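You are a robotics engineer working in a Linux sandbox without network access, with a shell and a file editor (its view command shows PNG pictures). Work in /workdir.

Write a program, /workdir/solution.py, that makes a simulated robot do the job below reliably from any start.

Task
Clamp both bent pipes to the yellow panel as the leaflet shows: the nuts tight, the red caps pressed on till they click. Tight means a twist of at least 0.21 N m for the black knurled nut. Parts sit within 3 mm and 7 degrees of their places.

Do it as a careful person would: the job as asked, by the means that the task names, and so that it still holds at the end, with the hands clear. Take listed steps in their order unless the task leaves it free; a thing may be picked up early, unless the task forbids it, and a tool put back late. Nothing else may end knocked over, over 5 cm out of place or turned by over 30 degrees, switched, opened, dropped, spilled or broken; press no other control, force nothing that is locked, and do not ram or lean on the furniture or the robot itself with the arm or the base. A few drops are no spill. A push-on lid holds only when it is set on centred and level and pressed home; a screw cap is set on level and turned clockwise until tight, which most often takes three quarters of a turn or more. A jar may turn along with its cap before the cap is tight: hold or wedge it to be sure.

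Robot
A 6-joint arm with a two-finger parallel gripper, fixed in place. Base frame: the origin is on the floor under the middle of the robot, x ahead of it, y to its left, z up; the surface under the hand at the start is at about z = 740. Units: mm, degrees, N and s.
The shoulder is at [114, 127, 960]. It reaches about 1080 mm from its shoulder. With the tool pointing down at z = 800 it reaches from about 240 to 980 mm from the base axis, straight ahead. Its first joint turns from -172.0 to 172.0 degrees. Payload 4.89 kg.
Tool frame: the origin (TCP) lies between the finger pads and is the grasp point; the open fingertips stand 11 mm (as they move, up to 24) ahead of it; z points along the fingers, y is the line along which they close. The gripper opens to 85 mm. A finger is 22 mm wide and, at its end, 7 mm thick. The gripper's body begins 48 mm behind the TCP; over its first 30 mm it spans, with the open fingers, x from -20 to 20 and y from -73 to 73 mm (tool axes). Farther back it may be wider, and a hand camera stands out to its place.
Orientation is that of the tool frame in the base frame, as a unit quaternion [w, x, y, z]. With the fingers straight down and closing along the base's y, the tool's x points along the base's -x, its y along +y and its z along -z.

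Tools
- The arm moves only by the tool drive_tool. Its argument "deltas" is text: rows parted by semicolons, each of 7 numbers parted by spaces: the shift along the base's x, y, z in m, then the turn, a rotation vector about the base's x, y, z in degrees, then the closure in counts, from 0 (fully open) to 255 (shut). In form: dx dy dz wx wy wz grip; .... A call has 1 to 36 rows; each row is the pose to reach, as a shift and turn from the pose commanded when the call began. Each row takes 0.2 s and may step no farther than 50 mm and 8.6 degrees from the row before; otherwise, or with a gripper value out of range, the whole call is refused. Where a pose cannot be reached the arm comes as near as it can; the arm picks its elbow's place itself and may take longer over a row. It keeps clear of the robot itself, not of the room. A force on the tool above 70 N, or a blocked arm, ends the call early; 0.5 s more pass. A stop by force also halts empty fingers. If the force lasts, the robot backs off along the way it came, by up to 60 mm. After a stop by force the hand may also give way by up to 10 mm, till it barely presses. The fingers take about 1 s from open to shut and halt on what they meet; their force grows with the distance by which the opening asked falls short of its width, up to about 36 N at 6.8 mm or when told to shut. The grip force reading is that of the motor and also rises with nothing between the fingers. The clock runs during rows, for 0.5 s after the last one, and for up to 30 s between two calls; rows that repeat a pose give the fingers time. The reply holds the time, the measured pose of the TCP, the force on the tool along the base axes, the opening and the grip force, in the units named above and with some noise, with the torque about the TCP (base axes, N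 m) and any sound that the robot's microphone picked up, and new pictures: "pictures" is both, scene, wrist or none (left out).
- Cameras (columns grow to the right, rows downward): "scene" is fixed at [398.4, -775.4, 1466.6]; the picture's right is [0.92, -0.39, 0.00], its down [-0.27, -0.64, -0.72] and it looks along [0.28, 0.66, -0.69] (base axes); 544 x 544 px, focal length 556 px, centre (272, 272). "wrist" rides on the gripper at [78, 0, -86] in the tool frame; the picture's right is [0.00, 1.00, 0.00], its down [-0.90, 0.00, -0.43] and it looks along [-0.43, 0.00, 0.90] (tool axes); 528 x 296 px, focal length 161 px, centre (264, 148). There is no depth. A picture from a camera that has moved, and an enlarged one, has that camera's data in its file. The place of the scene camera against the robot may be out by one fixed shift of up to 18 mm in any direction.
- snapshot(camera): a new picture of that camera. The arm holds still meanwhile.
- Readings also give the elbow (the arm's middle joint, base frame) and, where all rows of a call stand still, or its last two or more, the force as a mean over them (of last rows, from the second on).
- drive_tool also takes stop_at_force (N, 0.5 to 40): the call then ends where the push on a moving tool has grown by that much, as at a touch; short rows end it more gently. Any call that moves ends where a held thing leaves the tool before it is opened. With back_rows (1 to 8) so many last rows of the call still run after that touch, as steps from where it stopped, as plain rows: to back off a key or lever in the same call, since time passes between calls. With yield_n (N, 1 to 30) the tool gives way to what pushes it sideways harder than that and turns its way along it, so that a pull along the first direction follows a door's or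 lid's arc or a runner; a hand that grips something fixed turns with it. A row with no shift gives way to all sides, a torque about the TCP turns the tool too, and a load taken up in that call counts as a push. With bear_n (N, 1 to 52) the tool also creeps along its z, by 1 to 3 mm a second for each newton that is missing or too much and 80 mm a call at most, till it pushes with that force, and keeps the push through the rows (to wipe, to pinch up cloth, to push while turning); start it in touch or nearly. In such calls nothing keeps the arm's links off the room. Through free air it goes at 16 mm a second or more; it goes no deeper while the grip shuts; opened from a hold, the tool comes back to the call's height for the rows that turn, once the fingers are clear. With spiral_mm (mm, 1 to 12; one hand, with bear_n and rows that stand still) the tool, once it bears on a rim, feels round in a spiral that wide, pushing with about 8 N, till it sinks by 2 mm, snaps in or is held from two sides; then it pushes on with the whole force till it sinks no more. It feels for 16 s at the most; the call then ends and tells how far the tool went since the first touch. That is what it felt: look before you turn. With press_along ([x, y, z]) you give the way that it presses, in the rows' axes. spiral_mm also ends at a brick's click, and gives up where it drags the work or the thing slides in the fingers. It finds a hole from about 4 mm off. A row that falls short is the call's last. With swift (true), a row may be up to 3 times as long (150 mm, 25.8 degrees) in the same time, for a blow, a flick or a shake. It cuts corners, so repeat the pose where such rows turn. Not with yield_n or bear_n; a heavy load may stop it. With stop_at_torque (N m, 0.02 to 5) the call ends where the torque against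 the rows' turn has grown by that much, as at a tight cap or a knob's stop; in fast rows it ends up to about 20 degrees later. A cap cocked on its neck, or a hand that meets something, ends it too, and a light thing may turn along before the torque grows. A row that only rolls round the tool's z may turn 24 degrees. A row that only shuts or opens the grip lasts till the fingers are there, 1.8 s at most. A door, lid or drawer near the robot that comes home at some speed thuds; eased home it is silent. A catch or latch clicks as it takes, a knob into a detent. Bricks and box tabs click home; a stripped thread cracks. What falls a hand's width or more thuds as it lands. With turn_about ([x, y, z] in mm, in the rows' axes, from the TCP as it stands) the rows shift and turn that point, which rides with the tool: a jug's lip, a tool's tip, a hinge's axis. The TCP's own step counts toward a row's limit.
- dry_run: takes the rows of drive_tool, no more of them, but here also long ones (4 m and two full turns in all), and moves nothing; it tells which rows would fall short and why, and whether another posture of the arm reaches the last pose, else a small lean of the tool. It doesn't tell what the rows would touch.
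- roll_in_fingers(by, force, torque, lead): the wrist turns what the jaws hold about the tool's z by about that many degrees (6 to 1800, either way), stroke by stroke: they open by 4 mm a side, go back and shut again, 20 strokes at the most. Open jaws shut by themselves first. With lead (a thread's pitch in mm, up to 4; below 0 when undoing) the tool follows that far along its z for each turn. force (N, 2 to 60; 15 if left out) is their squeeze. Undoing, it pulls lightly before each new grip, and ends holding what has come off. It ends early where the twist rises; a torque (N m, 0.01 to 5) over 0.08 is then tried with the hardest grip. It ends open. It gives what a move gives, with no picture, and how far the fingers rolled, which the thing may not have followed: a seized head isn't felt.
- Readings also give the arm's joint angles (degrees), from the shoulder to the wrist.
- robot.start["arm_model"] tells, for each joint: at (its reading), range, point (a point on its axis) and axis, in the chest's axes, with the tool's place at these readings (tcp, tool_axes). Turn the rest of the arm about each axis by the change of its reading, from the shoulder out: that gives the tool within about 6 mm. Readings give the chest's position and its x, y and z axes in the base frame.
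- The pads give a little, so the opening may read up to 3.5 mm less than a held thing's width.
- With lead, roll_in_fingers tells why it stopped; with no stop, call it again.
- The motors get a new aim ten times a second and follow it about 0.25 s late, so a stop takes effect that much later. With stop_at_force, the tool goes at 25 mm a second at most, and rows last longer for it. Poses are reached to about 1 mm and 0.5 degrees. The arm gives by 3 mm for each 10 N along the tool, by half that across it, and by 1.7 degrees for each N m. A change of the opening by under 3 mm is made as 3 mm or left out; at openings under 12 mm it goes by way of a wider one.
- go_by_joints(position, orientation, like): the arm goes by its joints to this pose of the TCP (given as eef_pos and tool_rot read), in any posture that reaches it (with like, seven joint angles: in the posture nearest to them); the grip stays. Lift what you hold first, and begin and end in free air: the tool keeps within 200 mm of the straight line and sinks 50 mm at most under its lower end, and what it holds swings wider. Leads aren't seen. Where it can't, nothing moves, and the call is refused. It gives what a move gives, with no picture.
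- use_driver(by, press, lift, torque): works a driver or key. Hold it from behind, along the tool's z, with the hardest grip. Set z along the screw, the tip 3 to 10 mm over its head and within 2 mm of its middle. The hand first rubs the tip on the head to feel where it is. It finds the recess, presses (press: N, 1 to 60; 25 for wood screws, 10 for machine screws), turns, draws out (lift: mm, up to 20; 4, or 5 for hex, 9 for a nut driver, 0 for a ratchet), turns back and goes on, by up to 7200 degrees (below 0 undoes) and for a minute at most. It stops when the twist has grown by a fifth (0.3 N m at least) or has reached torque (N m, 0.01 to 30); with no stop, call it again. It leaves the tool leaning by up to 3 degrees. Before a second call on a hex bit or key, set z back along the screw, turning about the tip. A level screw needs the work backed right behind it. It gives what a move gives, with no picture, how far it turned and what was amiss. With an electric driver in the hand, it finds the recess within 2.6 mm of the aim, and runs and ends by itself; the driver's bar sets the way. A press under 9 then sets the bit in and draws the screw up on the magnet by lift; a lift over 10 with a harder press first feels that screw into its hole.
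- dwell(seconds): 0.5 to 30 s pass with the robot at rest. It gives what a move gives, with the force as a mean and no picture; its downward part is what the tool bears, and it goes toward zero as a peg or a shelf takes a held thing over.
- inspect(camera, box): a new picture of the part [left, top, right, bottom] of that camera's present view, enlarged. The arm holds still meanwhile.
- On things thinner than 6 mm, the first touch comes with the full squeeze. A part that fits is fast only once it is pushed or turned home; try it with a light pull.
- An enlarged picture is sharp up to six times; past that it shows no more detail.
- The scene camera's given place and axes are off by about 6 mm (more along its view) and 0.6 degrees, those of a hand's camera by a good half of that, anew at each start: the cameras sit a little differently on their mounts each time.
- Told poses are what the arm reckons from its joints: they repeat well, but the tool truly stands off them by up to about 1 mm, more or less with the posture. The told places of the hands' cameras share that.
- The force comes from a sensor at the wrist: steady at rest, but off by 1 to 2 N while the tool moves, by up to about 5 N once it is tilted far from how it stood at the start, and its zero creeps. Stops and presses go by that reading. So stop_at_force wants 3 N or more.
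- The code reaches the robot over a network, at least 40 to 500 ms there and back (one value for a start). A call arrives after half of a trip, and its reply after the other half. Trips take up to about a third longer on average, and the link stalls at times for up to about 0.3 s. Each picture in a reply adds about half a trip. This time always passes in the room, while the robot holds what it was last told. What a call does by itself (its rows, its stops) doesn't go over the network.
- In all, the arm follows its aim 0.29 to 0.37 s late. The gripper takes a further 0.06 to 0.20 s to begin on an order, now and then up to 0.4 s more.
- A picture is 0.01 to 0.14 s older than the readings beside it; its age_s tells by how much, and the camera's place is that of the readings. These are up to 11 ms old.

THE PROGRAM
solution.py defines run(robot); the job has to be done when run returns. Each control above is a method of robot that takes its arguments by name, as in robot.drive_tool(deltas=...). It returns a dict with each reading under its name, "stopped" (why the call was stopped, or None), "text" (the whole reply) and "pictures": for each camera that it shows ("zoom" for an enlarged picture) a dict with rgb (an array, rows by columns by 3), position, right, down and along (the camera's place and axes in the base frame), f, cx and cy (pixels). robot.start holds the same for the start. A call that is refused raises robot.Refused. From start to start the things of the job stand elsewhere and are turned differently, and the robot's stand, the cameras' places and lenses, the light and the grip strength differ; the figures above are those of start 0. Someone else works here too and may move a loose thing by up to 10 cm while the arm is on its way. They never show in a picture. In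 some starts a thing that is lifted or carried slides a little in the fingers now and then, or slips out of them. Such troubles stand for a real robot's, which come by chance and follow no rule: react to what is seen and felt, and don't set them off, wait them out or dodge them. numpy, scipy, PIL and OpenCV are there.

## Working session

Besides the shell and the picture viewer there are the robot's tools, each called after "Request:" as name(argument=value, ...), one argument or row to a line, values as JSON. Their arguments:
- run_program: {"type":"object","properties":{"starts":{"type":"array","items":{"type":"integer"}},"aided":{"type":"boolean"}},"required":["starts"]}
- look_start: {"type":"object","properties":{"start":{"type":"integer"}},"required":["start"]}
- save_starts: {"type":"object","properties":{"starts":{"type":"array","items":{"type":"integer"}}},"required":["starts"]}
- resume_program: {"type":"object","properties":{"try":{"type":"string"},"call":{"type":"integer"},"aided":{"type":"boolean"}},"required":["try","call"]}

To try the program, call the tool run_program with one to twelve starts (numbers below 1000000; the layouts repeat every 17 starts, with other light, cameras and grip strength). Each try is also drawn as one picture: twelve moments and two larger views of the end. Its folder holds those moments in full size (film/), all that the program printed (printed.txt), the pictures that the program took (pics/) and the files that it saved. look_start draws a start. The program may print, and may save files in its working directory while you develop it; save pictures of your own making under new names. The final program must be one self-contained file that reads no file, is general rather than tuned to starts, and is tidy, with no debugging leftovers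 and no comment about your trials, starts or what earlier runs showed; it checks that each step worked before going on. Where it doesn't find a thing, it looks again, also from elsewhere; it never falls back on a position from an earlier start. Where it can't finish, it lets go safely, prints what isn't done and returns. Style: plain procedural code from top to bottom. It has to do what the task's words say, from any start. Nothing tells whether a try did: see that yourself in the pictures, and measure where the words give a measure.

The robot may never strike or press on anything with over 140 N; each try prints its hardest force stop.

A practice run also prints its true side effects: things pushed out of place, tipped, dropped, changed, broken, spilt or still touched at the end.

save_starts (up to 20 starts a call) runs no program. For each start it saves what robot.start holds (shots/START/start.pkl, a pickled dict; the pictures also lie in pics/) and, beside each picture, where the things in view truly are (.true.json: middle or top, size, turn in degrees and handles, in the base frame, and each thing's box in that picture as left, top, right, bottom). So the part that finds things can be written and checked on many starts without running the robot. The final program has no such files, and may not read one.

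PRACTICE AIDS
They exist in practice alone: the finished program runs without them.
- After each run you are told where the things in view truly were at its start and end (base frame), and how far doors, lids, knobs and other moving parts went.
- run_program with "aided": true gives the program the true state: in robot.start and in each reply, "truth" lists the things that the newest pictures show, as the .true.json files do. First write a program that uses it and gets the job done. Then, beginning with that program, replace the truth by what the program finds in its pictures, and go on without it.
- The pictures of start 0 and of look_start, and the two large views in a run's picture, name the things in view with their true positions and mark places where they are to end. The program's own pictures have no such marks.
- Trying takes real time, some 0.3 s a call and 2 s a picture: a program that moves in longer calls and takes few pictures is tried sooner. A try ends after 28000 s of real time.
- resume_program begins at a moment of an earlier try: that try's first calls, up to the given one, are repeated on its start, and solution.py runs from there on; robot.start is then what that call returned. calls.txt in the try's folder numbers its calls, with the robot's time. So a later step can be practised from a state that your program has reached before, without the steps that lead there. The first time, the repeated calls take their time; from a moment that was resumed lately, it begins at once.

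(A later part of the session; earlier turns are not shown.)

```bash
cd /workdir && ls && ls src dev && wc -l src/*.py && cat src/a_base.py
```

```text
dev
pics
runs
shots
solution.py
src
start0
dev:
__pycache__
a1.py
a2.py
a3.py
a4.py
a5.py
a6.py
a7.py
a8.py
build.py
dbg.py
e1.pkl
e2.pkl
fit.py
h.pkl
h2.pkl
head.py
mont.py
mv.py
nv.py
off.py
p1.pkl
pm.py
sol.py
sv
t1.py
t2.py
t3.py
t4.py
t5.py
t6.py
t7.py
t8.py
t9.py
top.py

src:
a_base.py
b_panel.py
c_find.py
d_plan.py
e_hand.py
f_fit.py
  392 src/a_base.py
   89 src/b_panel.py
  286 src/c_find.py
  130 src/d_plan.py
  147 src/e_hand.py
   97 src/f_fit.py
 1141 total
"""Clamp two bent pipes to the yellow panel, in the order of the leaflet.

Lower clamp halves, pipes, upper halves, cover plates, nuts, caps. Parts are found
with the hand camera, measured again in the fingers, set down by feel and checked.
Lengths are in mm, angles in degrees; poses are 4 x 4 matrices in the base frame.
"""
from types import SimpleNamespace

import cv2
import numpy as np
from scipy.spatial.transform import Rotation

NOMINAL_TABLE = 740.0
TABLE_EXTENT = ((-250.0, 380.0), (-610.0, 610.0))  # the part that is searched, from the panel's middle
LEAFLET_SIZE = (420.0, 320.0)
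LEAFLET_SLOPE = 65.0

# The panel. Its frame lies in the middle of its top, x towards the pipes' bow.
PANEL_SIZE = (220.0, 270.0, 12.0)
STUDS = [(-13.0, 80.0, 90.0), (-13.0, -80.0, 90.0), (70.3, 0.0, 0.0)]  # x, y, turn of the clamp
STUD_TOP = 53.5
CHANNEL_SIZE = (58.0, 37.4, 7.5)
CHANNEL_FLOOR = 3.0

# The parts. Each one's frame lies in the middle of its underside as it is to be fitted.
HALF_SIZE = (56.0, 30.0, 17.3)
PLATE_SIZE = (56.0, 36.0, 10.0)
NUT_SIZE = (30.0, 30.0, 14.0)
CAP_SIZE = (19.4, 19.4, 17.0)
SIZES = {"lower": HALF_SIZE, "upper": HALF_SIZE, "plate": PLATE_SIZE, "nut": NUT_SIZE, "cap": CAP_SIZE}
ROUND = ("nut", "cap")
GROOVE_OFFSET = 15.0
TUBE_RADIUS = 7.5
PLATE_SHEET = 2.0
CAP_DEPTH = 14.0

# The pipes. Their frames lie on the tube's axis in the middle of the bow, x away from the ends.
PIPES = {"inner": SimpleNamespace(half_width=65.0, corner=30.0, length=126.0),
         "outer": SimpleNamespace(half_width=95.0, corner=60.0, length=183.0)}
END_HEIGHT = 60.5
END_BEND = 22.0

# The hand.
FULL_OPENING = 85.0
CAMERA_IN_TOOL = np.array([77.5, 0.0, -86.6])
ABOVE_FINGERS = [114, 2, 414, 170]  # the part of the hand camera's picture that the fingers leave free
POINTING_DOWN = np.diag([-1.0, 1.0, -1.0, 1.0])
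FINGER_PLAY = 12.0  # how much wider than a thing the fingers come down
RELEASE_PLAY = 8.0
HOVER_HEIGHT = 145.0
BEARING_DEPTH = 4.5  # aimed this far below a seat, the arm bears on it with about 11 N
# How far the fingertips stay above a part's underside, taken across and along; and above a pipe's axis.
TIP_HEIGHTS = {"lower": (7.0, 5.0), "upper": (9.0, 4.0), "plate": (2.0, 2.0), "nut": (4.5, 4.5), "cap": (5.0, 5.0)}
PIPE_TIPS = {"inner": 30.0, "outer": 26.0}

cell = SimpleNamespace()  # the robot, its last reading and what is known of the work place


class Failed(Exception):
    """A step that could not be done."""


# ---------------------------------------------------------------- poses

def frame(x=0.0, y=0.0, z=0.0, yaw=0.0, pitch=0.0, roll=0.0):
    pose = np.eye(4)
    pose[:3, :3] = Rotation.from_euler("ZYX", [yaw, pitch, roll], degrees=True).as_matrix()
    pose[:3, 3] = x, y, z
    return pose


def nudges(steps):
    """Poses from rows of a shift and a rotation vector."""
    steps = np.asarray(steps, float)
    poses = np.tile(np.eye(4), steps.shape[:-1] + (1, 1))
    poses[..., :3, :3] = Rotation.from_rotvec(steps[..., 3:], degrees=True).as_matrix()
    poses[..., :3, 3] = steps[..., :3]
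    return poses


def inverse(pose):
    return np.linalg.inv(pose)


def carried(pose, points):
    return np.asarray(points, float) @ pose[:3, :3].T + pose[:3, 3]


def raised(pose, height):
    return frame(z=height) @ pose


def yaw_of(pose):
    return np.degrees(np.arctan2(-pose[0, 1], pose[1, 1]))


def tilt_of(pose):
    return np.degrees(np.arccos(min(1.0, abs(pose[2, 2]))))


def wrapped(angle, period=360.0):
    return (angle + period / 2) % period - period / 2


def apart(a, b):
    """The level distance between two poses."""
    return float(np.hypot(*(a[:2, 3] - b[:2, 3])))


def turn_between(a, b):
    return Rotation.from_matrix(b[:3, :3] @ a[:3, :3].T).as_rotvec(degrees=True)


# ---------------------------------------------------------------- the arm

def tool_pose():
    w, x, y, z = cell.reading["tool_rot"]
    pose = np.eye(4)
    pose[:3, :3] = Rotation.from_quat([x, y, z, w]).as_matrix()
    pose[:3, 3] = cell.reading["eef_pos"]
    return pose


def opening():
    return float(cell.reading["grip_width"])


def tip_length(width):
    """How far the fingertips stand ahead of the TCP; they swing on parallel links."""
    link = 57.15
    return 24.1 - link + np.sqrt(link ** 2 - (width / 2 - 5.7) ** 2)


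def arm_posture(pose):
    """For a tool pose: the reach that is left, and the angle of the last joint."""
    points, axes, tcp = (np.array(cell.start["arm_model"][key]) for key in ("point", "axis", "tcp"))
    sideways, hand_axis = axes[1], axes[6]
    in_plane = lambda v: np.linalg.norm(v - sideways * (v @ sideways))
    full_reach = in_plane(points[3] - points[1]) + in_plane(points[4] - points[3])
    hand_length = (tcp - points[5]) @ hand_axis
    wrist_link = np.linalg.norm(tcp - hand_length * hand_axis - points[5])
    offset = (points[5] - points[0]) @ sideways

    wrist = pose[:3, 3] - hand_length * pose[:3, 2] - points[0] - cell.start["chest position"]
    swing = np.arctan2(wrist[1], wrist[0]) - np.arcsin(min(1.0, offset / np.hypot(*wrist[:2])))
    normal = np.array([-np.sin(swing), np.cos(swing), 0.0])
    outward = np.cross(pose[:3, 2], normal)
    outward /= np.linalg.norm(outward)
    stretch = np.linalg.norm(wrist - offset * normal - wrist_link * outward)
    roll = np.degrees(np.arctan2(outward @ pose[:3, 1], -outward @ pose[:3, 0]))
    return full_reach - stretch, roll


def within_reach(pose):
    spare, roll = arm_posture(pose)
    return spare > 12 and abs(roll) < 165


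def drive(steps, **options):
    """Give the arm rows of a shift and a turn, counted from its present aim; tells what stopped it."""
    rows = [" ".join(f"{n:.5f}" for n in (*np.divide(step[:3], 1000), *step[3:])) + f" {cell.closure}" for step in steps]
    cell.reading = cell.robot.drive_tool(deltas="; ".join(rows), **options)
    return cell.reading["stopped"]


def send(poses, **options):
    """Drive through the poses, one row each."""
    here = tool_pose()
    return drive([[*(pose[:3, 3] - here[:3, 3]), *turn_between(here, pose)] for pose in poses], **options)


def shove(shift, turn=0.0):
    """Shift the arm's aim while it bears on something like a spring, and let it settle."""
    return drive([[*shift, 0, 0, turn]] * 2)


def path_to(goal, pace):
    """Rows to the goal, eased in and out; the wrist turns the way that its joint allows."""
    here = tool_pose()
    yaw = wrapped(yaw_of(goal) - yaw_of(here))
    yaw += 360 * round((arm_posture(here)[1] - arm_posture(goal)[1] - yaw) / 360)
    lean = turn_between(here, frame(yaw=-yaw) @ goal)
    shift = goal[:3, 3] - here[:3, 3]
    length = max(np.linalg.norm(shift) / pace, np.hypot(yaw, np.linalg.norm(lean)) / 8.0)
    count = int(np.ceil(length)) + 1
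    steps = np.ones(count)
    steps[[0, -1]] = 0.5
    poses = []
    for share in np.cumsum(steps) / steps.sum():
        pose = frame(yaw=share * yaw) @ nudges([0, 0, 0, *(share * lean)]) @ here
        pose[:3, 3] = here[:3, 3] + share * shift
        poses.append(pose)
    return poses


def move(goal, pace=45.0):
    """Go straight to the goal through free air and come to rest."""
    for _ in range(4):
        poses = path_to(goal, pace)
        stopped = send(poses[:20] if len(poses) > 21 else poses + [goal])
        if stopped and "left the tool" not in stopped:
            raise Failed(f"the arm was stopped on its way: {stopped}")
        here = tool_pose()
        if np.linalg.norm(here[:3, 3] - goal[:3, 3]) < 1.5 and np.linalg.norm(turn_between(here, goal)) < 1.0:
            return
    raise Failed("the arm does not reach its goal")


def feel(goal, force):
    """Go slowly to the goal; true if a touch ended the move."""
    return bool(send(path_to(goal, 12.0), stop_at_force=force))


def set_opening(width):
    cell.closure = int(np.clip(round(255 - 2.975 * width), 0, 255)) if width < FULL_OPENING else 0
    drive([np.zeros(6)])


# ---------------------------------------------------------------- pictures

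def as_picture(data, camera):
    told = np.eye(4)
    u, _, vt = np.linalg.svd(np.stack([data["right"], data["down"], data["along"]], axis=1))
    told[:3, :3] = u @ vt
    told[:3, 3] = data["position"]
    image = cv2.GaussianBlur(np.asarray(data["rgb"], np.float32), (0, 0), 0.8)
    return SimpleNamespace(image=image, told=told, camera=camera, f=data["f"],
                           centre=np.array([data["cx"], data["cy"]]), tool=tool_pose(), opening=opening())


def camera_pose(picture):
    return picture.told @ cell.mounts[picture.camera]


def snapshot(camera="wrist"):
    return as_picture(cell.robot.snapshot(camera=camera)["pictures"][camera], camera)


def close_up(points, camera="wrist"):
    """An enlarged picture that holds these points."""
    whole = as_picture(cell.start["pictures"][camera], camera)
    if camera == "wrist":
        whole.told = tool_pose() @ cell.camera_in_tool
    size = np.array(whole.image.shape[1::-1])
    pixels = project(whole, points)
    low, high = np.clip(pixels.min(0), 0, size), np.clip(pixels.max(0), 0, size)
    extent = size * np.clip(((high - low) / size).max(), 1 / 6, 1)
    corner = np.clip((low + high - extent) / 2, 0, size - extent)
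    box = [int(round(v)) for v in (*corner, *(corner + extent))]
    return as_picture(cell.robot.inspect(camera=camera, box=box)["pictures"]["zoom"], camera)


def project(picture, points):
    seen = carried(inverse(camera_pose(picture)), points)
    return picture.centre + picture.f * seen[..., :2] / np.maximum(seen[..., 2:], 1e-3)


def unproject(picture, pixels, height):
    """Where the rays through these pixels meet a level plane."""
    pose = camera_pose(picture)
    flat = (np.asarray(pixels, float) - picture.centre) / picture.f
    rays = flat @ pose[:3, :2].T + pose[:3, 2]
    return pose[:3, 3] + rays * (height - pose[2, 3]) / np.minimum(rays[..., 2:], -0.05)


def sample(image, pixels, interpolation=cv2.INTER_LINEAR):
    """The image's values at a two-dimensional array of pixels."""
    spots = np.clip(pixels - 0.5, -1e4, 1e4).astype(np.float32)
    return cv2.remap(image, spots, None, interpolation, borderMode=cv2.BORDER_REPLICATE)


def hand_boxes(width):
    """The hand as boxes (low corner, high corner) in the tool frame."""
    tip, pad = tip_length(width), width / 2
    boxes = [((-38, -45, -240), (38, 45, -48)), ((30, -25, -150), (105, 25, -68))]
    for low, high in [((-11, pad, tip - 38), (11, pad + 7.5, tip)),
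                      ((-8, pad + 7, tip - 38), (8, pad + 14, tip - 17)),
                      ((-14, pad, tip - 55), (14, pad + 28, tip - 36)),
                      ((-20, 0, -80), (20, 62 + 0.13 * width, tip - 52))]:
        boxes += [(low, high), ((low[0], -high[1], low[2]), (high[0], -low[1], high[2]))]
    return np.array(boxes, float)


def in_view(picture, points):
    """Which points lie in the picture and are not hidden by the fingers."""
    points = np.asarray(points, float)
    pixels = project(picture, points)
    visible = np.all((pixels > 2) & (pixels < np.array(picture.image.shape[1::-1]) - 2), axis=-1)
    to_tool = inverse(picture.tool)
    eye = carried(to_tool, camera_pose(picture)[:3, 3])
    rays = carried(to_tool, points) - eye + 1e-6
    for low, high in hand_boxes(picture.opening)[2 if picture.camera == "wrist" else 0:]:
        first, second = (low - 0.7 - eye) / rays, (high + 0.7 - eye) / rays
        enter, leave = np.minimum(first, second).max(-1), np.maximum(first, second).min(-1)
        visible &= ~((enter < leave) & (enter < 1) & (leave > 0))
    return visible


# ---------------------------------------------------------------- fitting outlines to edges
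# An outline is an array of rows: a point on an edge of the thing, and the edge's direction there.

def line(start, end, count, margin=0.08):
    start, end = np.array(start, float), np.array(end, float)
    shares = np.linspace(margin, 1 - margin, count)[:, None]
    direction = (end - start) / np.linalg.norm(end - start)
    return np.hstack([start + (end - start) * shares, np.tile(direction, (count, 1))])


def ring(radius, height, count=24, x=0.0, y=0.0):
    angle = np.linspace(0, 2 * np.pi, count, endpoint=False)
    cos, sin, zero = np.cos(angle), np.sin(angle), np.zeros(count)
    return np.stack([x + radius * cos, y + radius * sin, zero + height, -sin, cos, zero], axis=1)


def rectangle(length, width, height, count):
    corners = [(x * length / 2, y * width / 2, height) for x, y in ((1, 1), (-1, 1), (-1, -1), (1, -1))]
    return np.vstack([line(corners[i - 1], corners[i], count) for i in range(4)])


def visible_outline(picture, outline, pose):
    edges = outline(carried(inverse(pose), camera_pose(picture)[:3, 3]))
    return edges[in_view(picture, carried(pose, edges[:, :3]))]


def find_edges(picture, edges, pose, reach):
    """Seek the picture's edge across each point of the outline.

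    Gives the planes through the camera that hold the edges found (normals, in the
    camera's axes), which were found, and the size of a pixel there."""
    points = carried(pose, edges[:, :3])
    pixels = project(picture, points)
    along = project(picture, points + 0.1 * edges[:, 3:] @ pose[:3, :3].T) - pixels
    along /= np.linalg.norm(along, axis=1, keepdims=True) + 1e-9
    across = along[:, ::-1] * [1, -1]
    pixel_size = np.median(carried(inverse(camera_pose(picture)), points)[:, 2]) / picture.f
    span = max(2.0, reach / pixel_size)
    offsets = np.arange(-span - 1, span + 1.01, 0.5)
    spots = pixels[:, None] + offsets[:, None] * across[:, None]
    profile = sum(sample(picture.image, spots + k * along[:, None], cv2.INTER_CUBIC) for k in (-3, -1.5, 0, 1.5, 3)) / 5
    slope = np.linalg.norm(profile[:, 2:] - profile[:, :-2], axis=2)
    before, peak, after = slope[:, :-2], slope[:, 1:-1], slope[:, 2:]
    offsets = offsets[2:-2]
    merit = np.sqrt(peak) * (peak >= np.maximum(before, after)) * np.exp(-0.5 * (offsets / span) ** 2)
    best = np.arange(len(edges)), merit.argmax(1)
    bend = np.minimum(before[best] - 2 * peak[best] + after[best], -1e-6)
    shift = offsets[best[1]] + 0.25 * np.clip((before[best] - after[best]) / bend, -1, 1)
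    level = np.linalg.norm(profile[best[0], best[1] + 2], axis=1)
    found = merit[best] ** 2 > 1.5 + 0.012 * level
    rays = np.c_[(pixels + shift[:, None] * across - picture.centre) / picture.f, np.ones(len(edges))]
    normals = np.cross(rays, np.c_[along, np.zeros(len(edges))])
    return normals / (np.linalg.norm(normals, axis=1, keepdims=True) + 1e-9), found, pixel_size


def fit(pictures, outline, pose, spread, reaches, mount_spread=(0,) * 6):
    """Bring the outline onto the pictures' edges; gives the pose and the share of it that is seen.

    The spreads say how far the pose may be off along and about its own axes, and the same for
    the camera on its mount, which is then corrected as well."""
    camera = pictures[0].camera
    spread = np.array([*spread, *mount_spread], float)
    total = np.zeros(12)
    support = 0.0
    for reach in reaches:
        matches, count = [], 0
        for picture in pictures:
            edges = visible_outline(picture, outline, pose)
            count += len(edges)
            if len(edges):
                normals, found, pixel_size = find_edges(picture, edges, pose, reach)
                matches.append((picture, edges[found, :3], normals[found], pixel_size))
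        if count < 8:
            return pose, 0.0
        for _ in range(3):
            stiffness, pull, agreeing = np.eye(12), -total, 0
            for picture, points, normals, pixel_size in matches:
                relative = inverse(camera_pose(picture)) @ pose
                seen = carried(relative, points)
                misses = (seen * normals).sum(1)
                own = normals @ relative[:3, :3]
                rates = spread * np.hstack([own, np.radians(np.cross(points, own)),
                                            -normals, -np.radians(np.cross(seen, normals))])
                tolerance = max(0.35 * reach, 0.6 * pixel_size)
                weights = 1 / (1 + (misses / tolerance) ** 2) ** 2 / tolerance ** 2
                stiffness += rates.T @ (rates * weights[:, None])
                pull = pull - rates.T @ (misses * weights)
                agreeing += np.sum(np.abs(misses) < max(0.25, 0.7 * pixel_size))
            step = np.linalg.solve(stiffness, pull)
            total += step
            pose = pose @ nudges((step * spread)[:6])
            cell.mounts[camera] = cell.mounts[camera] @ nudges((step * spread)[6:])
            support = agreeing / count
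    return pose, support
```

```bash
cd /workdir && cat src/b_panel.py src/c_find.py
```

```text
# ---------------------------------------------------------------- the panel and the cameras

def panel_outline(eye):
    return rectangle(*PANEL_SIZE[:2], 0.0, 40)


def spot_panel(picture, height):
    """The rough pose of the panel: a warm rectangle of its size. None if there is none."""
    red, _, blue = picture.image.transpose(2, 0, 1)
    warmth = (red - blue) / (red + blue + 10)
    best, least = None, 0.25
    for threshold in np.arange(-0.06, 0.3, 0.04):
        mask = ((warmth > threshold) & (red > 70)).astype(np.uint8)
        mask = cv2.morphologyEx(mask, cv2.MORPH_OPEN, np.ones((5, 5)))
        for contour in cv2.findContours(mask, cv2.RETR_LIST, cv2.CHAIN_APPROX_NONE)[0]:
            if len(contour) < 100:
                continue
            rim = unproject(picture, contour[:, 0] + 0.5, height)[:, :2].astype(np.float32)
            (x, y), (length, width), yaw = cv2.minAreaRect(rim)
            if length > width:
                length, width, yaw = width, length, yaw + 90
            misfit = (abs(length / PANEL_SIZE[0] - 1) + abs(width / PANEL_SIZE[1] - 1)
                      + 0.5 - 0.5 * cv2.contourArea(rim) / (length * width + 1))
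            if misfit < least:
                best, least = frame(x, y, height, wrapped(yaw, 180)), misfit
    return best


def viewpoint(x, y, z, yaw=0.0):
    """The tool pose that puts the hand camera at this place, or as near as the arm reaches."""
    pose = frame(x, y, z, yaw) @ POINTING_DOWN @ frame(*-CAMERA_IN_TOOL)
    while arm_posture(pose)[0] < 20:
        pose[:2, 3] *= 0.99
    return pose


def find_panel():
    """The panel's pose from above, before the hand camera is calibrated."""
    start = cell.start
    height = NOMINAL_TABLE + PANEL_SIZE[2]
    guesses = [spot_panel(as_picture(start["pictures"][camera], camera), height) for camera in ("scene", "wrist")]
    spots = [guess[:2, 3] for guess in guesses if guess is not None] + [(760, y) for y in (-100, 150, -350)]
    for x, y in spots:
        move(viewpoint(x - 20, y, height + 330))
        picture = snapshot()
        guess = spot_panel(picture, height)
        if guess is not None:
            pose, support = fit([picture], panel_outline, guess, (20, 20, 30, 2, 2, 10), (14, 10, 6, 4, 3))
            if support > 0.6:
                return frame(*pose[:3, 3], yaw_of(pose)), picture
    raise Failed("the yellow panel is not in sight")


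def calibrate():
    """Measure the panel from several sides and by touch, and with it how the cameras sit."""
    panel, picture = find_panel()
    pictures = [picture]
    for x, y, z, yaw in [(-50, 105, 210, 0), (30, -40, 230, 85), (-50, -105, 210, 0), (40, 60, 240, -100), (-60, 40, 180, -40)]:
        move(viewpoint(*carried(panel, (x, y, z)), yaw_of(panel) + yaw))
        pictures.append(snapshot())
    free_mount = (8, 8, 8, 0.8, 0.8, 0.8)
    panel, support = fit(pictures, panel_outline, panel, (20, 20, 20, 0, 0, 5), (25, 18, 12, 8, 5, 3, 2), free_mount)
    if support < 0.6:
        raise Failed("the pictures of the panel do not agree")

    set_opening(20)
    contact = panel @ frame(-45, 0, tip_length(20)) @ POINTING_DOWN
    move(raised(contact, 22))
    if not feel(raised(contact, -20), 4):
        raise Failed("the panel is not where it is seen")
    touched = tool_pose()[2, 3] - tip_length(opening())
    move(raised(contact, 100))
    set_opening(FULL_OPENING)
    upward = camera_pose(picture)[2, :3] * (touched - panel[2, 3])
    cell.mounts["wrist"] = cell.mounts["wrist"] @ frame(*upward)
    panel[2, 3] = touched
    cell.panel, support = fit(pictures, panel_outline, panel, (2, 2, 0, 0, 0, 1), (4, 3, 2, 2), free_mount)
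    cell.table = touched - PANEL_SIZE[2]


def begin(robot):
    cell.robot = robot
    cell.start = cell.reading = robot.start
    cell.fitted = []
    cell.closure = 0
    cell.mounts = {"wrist": np.eye(4), "scene": np.eye(4)}
    cell.camera_in_tool = inverse(tool_pose()) @ as_picture(robot.start["pictures"]["wrist"], "wrist").told


# ---------------------------------------------------------------- outlines of the things

def block_sides(size, eye):
    """The foot and the corners of those sides of a block that face the eye."""
    length, width, height = size
    edges = [np.zeros((0, 6))]
    for outward, half in [((length / 2, 0, 0), (0, width / 2, 0)), ((0, width / 2, 0), (length / 2, 0, 0))]:
        for middle in (np.array(outward), -np.array(outward)):
            if (eye - middle) @ middle > 0.15 * np.linalg.norm(eye) * np.linalg.norm(middle):
                edges.append(line(middle - half, middle + half, 8))
                edges += [line(foot, foot + (0, 0, height), 3, 0.25) for foot in (middle - half, middle + half)]
    return np.vstack(edges)


def round_sides(radius, foot, shoulder, eye):
    """The near half of a cylinder's foot, and its two flanks."""
    facing = eye[:2] / (np.linalg.norm(eye[:2]) + 1e-9)
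    if np.linalg.norm(eye[:2]) < 0.2 * eye[2]:
        return np.zeros((0, 6))
    rim = ring(radius, foot)
    flank = radius * np.array([-facing[1], facing[0]])
    return np.vstack([rim[rim[:, :2] @ facing > 0.3 * radius]]
                     + [line((*side, foot), (*side, shoulder), 4, 0.15) for side in (flank, -flank)])


def groove_edges():
    _, width, height = HALF_SIZE
    return np.vstack([line((x, -width / 2, height), (x, width / 2, height), 6)
                      for side in (-1, 1) for x in side * (GROOVE_OFFSET + np.array([-TUBE_RADIUS, TUBE_RADIUS]))])


def lower_outline(eye):
    length, width, height = HALF_SIZE
    top = rectangle(length, width, height, 12)
    on_land = np.abs(np.abs(top[:, 0]) - GROOVE_OFFSET) > TUBE_RADIUS + 1
    return np.vstack([top[on_land], groove_edges(), ring(4.35, height, 16), block_sides(HALF_SIZE, eye)])


def upper_outline(eye):
    sides = block_sides(HALF_SIZE, eye)
    on_land = (np.abs(np.abs(sides[:, 0]) - GROOVE_OFFSET) > TUBE_RADIUS + 1)
    return np.vstack([rectangle(*HALF_SIZE, 12), ring(4.35, HALF_SIZE[2], 16), sides[on_land]])


def plate_outline(eye):
    return np.vstack([rectangle(*PLATE_SIZE, 12), ring(4.5, PLATE_SIZE[2], 24)])


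def nut_outline(eye):
    return np.vstack([ring(14.6, 13.5, 32), ring(4.9, NUT_SIZE[2], 24), round_sides(15.0, 3.5, 12.8, eye)])


def cap_outline(eye):
    return np.vstack([ring(9.2, 16.6), round_sides(9.9, 0.0, 16.0, eye)])


def pipe_ends(kind):
    """The middles of a pipe's two mouths, in its own frame."""
    pipe = PIPES[kind]
    return np.array([(-pipe.length, side * pipe.half_width, END_HEIGHT) for side in (1, -1)])


def pipe_runs(kind):
    """The level part of a pipe's axis as three outlines: one leg, the bow, the other leg."""
    pipe = PIPES[kind]
    corner = ring(pipe.corner, 0.0, 48, -pipe.corner, pipe.half_width - pipe.corner)[1:12]
    leg = np.vstack([corner[5:], line((-pipe.corner, pipe.half_width, 0), (END_BEND - pipe.length, pipe.half_width, 0), 12)])
    bow = np.vstack([corner[:5], line((0, 0, 0), (0, pipe.half_width - pipe.corner, 0), 5)])
    mirror = np.array([1, -1, 1, 1, -1, 1])
    return [leg, np.vstack([bow, bow * mirror]), leg * mirror]


def tube_outline(kind, eye):
    """The edges of the band that looks like steel; the tube's lower flanks mirror what lies below."""
    axis = np.vstack(pipe_runs(kind)) + (0, 0, 1.7, 0, 0, 0)
    sideways = np.cross(axis[:, 3:], eye - axis[:, :3])
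    sideways *= 0.84 * TUBE_RADIUS / np.linalg.norm(sideways, axis=1, keepdims=True)
    return np.vstack([np.hstack([axis[:, :3] + side * sideways, axis[:, 3:]]) for side in (1, -1)])


def mouth_outline(eye):
    return np.vstack([ring(TUBE_RADIUS, 0.0), ring(5.85, 0.0)])


OUTLINES = {"lower": lower_outline, "upper": upper_outline, "plate": plate_outline,
            "nut": nut_outline, "cap": cap_outline}
FROM_ABOVE = np.array([0.0, 0.0, 1000.0])


def edge_strength(picture, edges, poses):
    """For each pose, how well edges of the picture lie along the outline (0 to 1)."""
    points = np.einsum("pij,ej->pei", poses[:, :3, :3], edges[:, :3]) + poses[:, None, :3, 3]
    pixels = project(picture, points)
    along = project(picture, points + 0.1 * np.einsum("pij,ej->pei", poses[:, :3, :3], edges[:, 3:])) - pixels
    along *= max(1.5, picture.f / 250) / (np.linalg.norm(along, axis=2, keepdims=True) + 1e-9)
    step = lambda way: np.linalg.norm(np.log((sample(picture.image, pixels + way) + 10)
                                             / (sample(picture.image, pixels - way) + 10)), axis=2)
    contrast = np.maximum(step(along[..., ::-1] * [1, -1]) - step(along), 0)
    return (contrast / (contrast + 0.2)).mean(1)


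def grid_of(*ranges):
    return np.stack(np.meshgrid(*ranges, indexing="ij"), axis=-1).reshape(-1, len(ranges)).astype(float)


def search(picture, kind, guess, shift, turns):
    """The best of the level poses round a guess, and how clear the part's top is there."""
    shifts = np.arange(-shift, shift + 0.1, 1.5)
    poses = guess @ nudges(grid_of(shifts, shifts, [0], [0], [0], [0] if kind in ROUND else turns))
    strength = edge_strength(picture, OUTLINES[kind](FROM_ABOVE), poses)
    return poses[strength.argmax()], strength.max()


def fit_standing(picture, kind, pose):
    return fit([picture], OUTLINES[kind], pose, (3, 3, 0, 0, 0, 0 if kind in ROUND else 5), (2.5, 1.5, 1, 0.7))


# ---------------------------------------------------------------- finding things on the table

def table_points(step, height):
    """A grid over the table, in the base frame."""
    xs, ys = (np.arange(low, high, step) for low, high in TABLE_EXTENT)
    points = carried(cell.panel, grid_of(xs, ys, [0])).reshape(len(xs), len(ys), 3)
    points[..., 2] = height
    return points


def tints(colours):
    """Brightness, warmth (red against blue) and greenness, all as logarithms."""
    red, green, blue = np.moveaxis(np.log(colours + 8), -1, 0)
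    return (red + green + blue) / 3, red - blue, green - (red + blue) / 2


def top_view(picture, points):
    """The picture's tints at a grid of points, and which of these it shows."""
    pixels = project(picture, points)
    shown = np.all((pixels > 2) & (pixels < np.array(picture.image.shape[1::-1]) - 2), axis=-1)
    return (*tints(sample(picture.image, pixels)), shown)


def disc(radius):
    return cv2.getStructuringElement(cv2.MORPH_ELLIPSE, (2 * radius + 1,) * 2)


def peaks(values, least, radius):
    return (values > least) & (values >= cv2.dilate(values, disc(radius)))


def on_bare_table(points):
    on_panel = np.all(np.abs(carried(inverse(cell.panel), points)[..., :2]) < np.array(PANEL_SIZE[:2]) / 2, axis=-1)
    behind, beside, _ = np.moveaxis(carried(inverse(cell.leaflet), points), -1, 0)
    return ~on_panel & ~((behind > 0) & (np.abs(beside) < LEAFLET_SIZE[0] / 2))


def part_spots(picture):
    """Places that may hold a part: dark holes, and red patches."""
    points = table_points(1.0, cell.table + 14)
    brightness, warmth, greenness, shown = top_view(picture, points)
    brightness = cv2.GaussianBlur(brightness, (0, 0), 1.0)
    darkest_round = cv2.erode(brightness, disc(8) - np.pad(disc(6), 2))
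    holes = peaks(darkest_round - brightness, 0.08, 8)
    redness = cv2.GaussianBlur(np.clip(-greenness, 0, 0.15) * (warmth > 0.15), (0, 0), 5)
    shown &= on_bare_table(points)
    return points[holes & shown], points[peaks(redness, 0.04, 9) & shown]


def distinct(things):
    """Of the sightings at one place, the clearest."""
    kept = []
    for thing in sorted(things, key=lambda thing: -thing.clarity):
        if all(apart(thing.pose, other.pose) > 18 for other in kept):
            kept.append(thing)
    return kept


def parts_in(picture):
    """The small parts that stand on the table in this picture."""
    found = []
    for spots, has_hole in zip(part_spots(picture), (True, False)):
        for spot in spots:
            guess = frame(spot[0], spot[1], cell.table)
            face = sample(picture.image, project(picture, carried(guess, ring(7.0, 14.0)[None, :, :3])))
            greenness = np.median(tints(face)[2])
            for kind in ["cap"] if not has_hole else ["upper"] if greenness > 0.1 else ["plate", "nut"]:
                pose, clarity = search(picture, kind, guess, 4.5, np.arange(0, 180, 5))
                if clarity < 0.45:
                    continue
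                pose, _ = fit_standing(picture, kind, pose)
                grooves = edge_strength(picture, groove_edges(), pose[None])[0]
                kind = "lower" if kind == "upper" and grooves > 0.3 else kind
                clarity = edge_strength(picture, OUTLINES[kind](FROM_ABOVE), pose[None])[0]
                whole = in_view(picture, carried(pose, OUTLINES[kind](FROM_ABOVE)[:, :3])).all()
                if clarity > 0.5 and whole:
                    found.append(SimpleNamespace(kind=kind, pose=pose, clarity=clarity))
    return distinct(found)


def best_match(values, shapes, turns, step):
    """Where on the table's grid all shapes (arrays of points) lie on high values; gives pose and score."""
    margin = int(260 / step)
    padded = np.pad(values, margin)
    rows, columns = values.shape
    best, top = None, -np.inf
    for turn in turns:
        means = []
        for shape in shapes:
            cells = np.round(carried(frame(yaw=turn), shape)[:, :2] / step).astype(int) + margin
            means.append(sum(padded[i:i + rows, j:j + columns] for i, j in cells) / len(cells))
        score = 0.7 * np.min(means, axis=0) + 0.3 * np.mean(means, axis=0)
        if score.max() > top:
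            i, j = np.unravel_index(score.argmax(), score.shape)
            best, top = frame(TABLE_EXTENT[0][0] + step * i, TABLE_EXTENT[1][0] + step * j, 0, turn), score.max()
    return cell.panel @ best, top


def warmth_picture(picture):
    """The picture by hue alone: bare steel stands out from the table, without its glints."""
    return SimpleNamespace(**{**vars(picture), "image": np.dstack([150 * tints(picture.image)[1]] * 3)})


def fit_tube(pictures, kind, pose, spread, reaches):
    return fit([warmth_picture(picture) for picture in pictures], lambda eye: tube_outline(kind, eye), pose, spread, reaches)


def pipes_in(pictures, kinds):
    """The pipes of these kinds that lie on the table in the pictures."""
    points = table_points(3.0, cell.table + TUBE_RADIUS + 2)
    narrow = np.zeros(points.shape[:2], np.float32)
    for picture in pictures:
        _, warmth, greenness, shown = top_view(picture, points)
        ground = cv2.morphologyEx(warmth, cv2.MORPH_OPEN, disc(4))
        steel = shown & (np.abs(greenness) < 0.12) & (ground < -0.03)
        narrow = np.maximum(narrow, steel * np.clip((warmth - ground) / (0.03 - 0.5 * ground), 0, 1))
    found = []
    for kind in kinds:
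        shapes = [run[:, :3] for run in pipe_runs(kind)]
        pose, clarity = best_match(cv2.GaussianBlur(narrow, (0, 0), 1), shapes, range(0, 360, 3), 3.0)
        if clarity > 0.7:
            pose[2, 3] = cell.table + TUBE_RADIUS
            pose, _ = fit_tube(pictures, kind, pose, (5, 5, 0, 0, 0, 3), (6, 4, 3, 2))
            found.append(SimpleNamespace(kind=kind, pose=pose, clarity=clarity))
    return found


def leaflet_in(pictures):
    """The pose of the leaflet's foot: a long white edge behind the panel, with bare table before it."""
    points = table_points(3.0, cell.table)
    pale, seen = np.zeros((2, *points.shape[:2]), np.float32)
    for picture in pictures:
        _, warmth, _, shown = top_view(picture, points)
        if shown.any():
            pale += shown * (warmth > 0.5 * np.percentile(warmth[shown], 30))
            seen += shown
    board = cv2.morphologyEx(pale / np.maximum(seen, 1), cv2.MORPH_OPEN, disc(4))
    board[:int((PANEL_SIZE[0] / 2 + 6 - TABLE_EXTENT[0][0]) / 3)] = 0
    foot = board - np.roll(board, 4, axis=0)
    half = LEAFLET_SIZE[0] / 2
    pose, _ = best_match(foot, [line((6, -half, 0), (6, half, 0), 60, 0)[:, :3]], range(-30, 31), 3.0)
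    pose[2, 3] = cell.table
    return pose


def look_down_on(x, y, back):
    """A picture of the table round this place, taken from about so far before it."""
    target = np.array([x, y, cell.table])
    eye = target + (-back, 0, 340)
    while True:
        lean = Rotation.align_vectors([target - eye], [(0.14, 0, -1)])[0].as_rotvec(degrees=True)
        pose = nudges([*eye, *lean]) @ POINTING_DOWN @ frame(*-CAMERA_IN_TOOL)
        if arm_posture(pose)[0] > 20:
            break
        eye[:2] *= 0.98
    move(pose)
    return as_picture(cell.robot.inspect(camera="wrist", box=ABOVE_FINGERS)["pictures"]["zoom"], "wrist")


def survey(offset=0.0):
    """Look the whole table over and note where the loose things lie."""
    set_opening(FULL_OPENING)
    places = [(-112, 0, 48), (-112, 400, 48), (122, 400, 132), (122, 0, 132), (122, -400, 132), (-112, -400, 48)]
    pictures = [look_down_on(*carried(cell.panel, (x + offset, y + offset, 0))[:2], back) for x, y, back in places]
    cell.leaflet = leaflet_in(pictures)
    pipes = [kind for kind in PIPES if all(thing.kind != kind for thing in cell.fitted)]
    cell.loose = distinct([part for picture in pictures for part in parts_in(picture)]) + pipes_in(pictures, pipes)
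```

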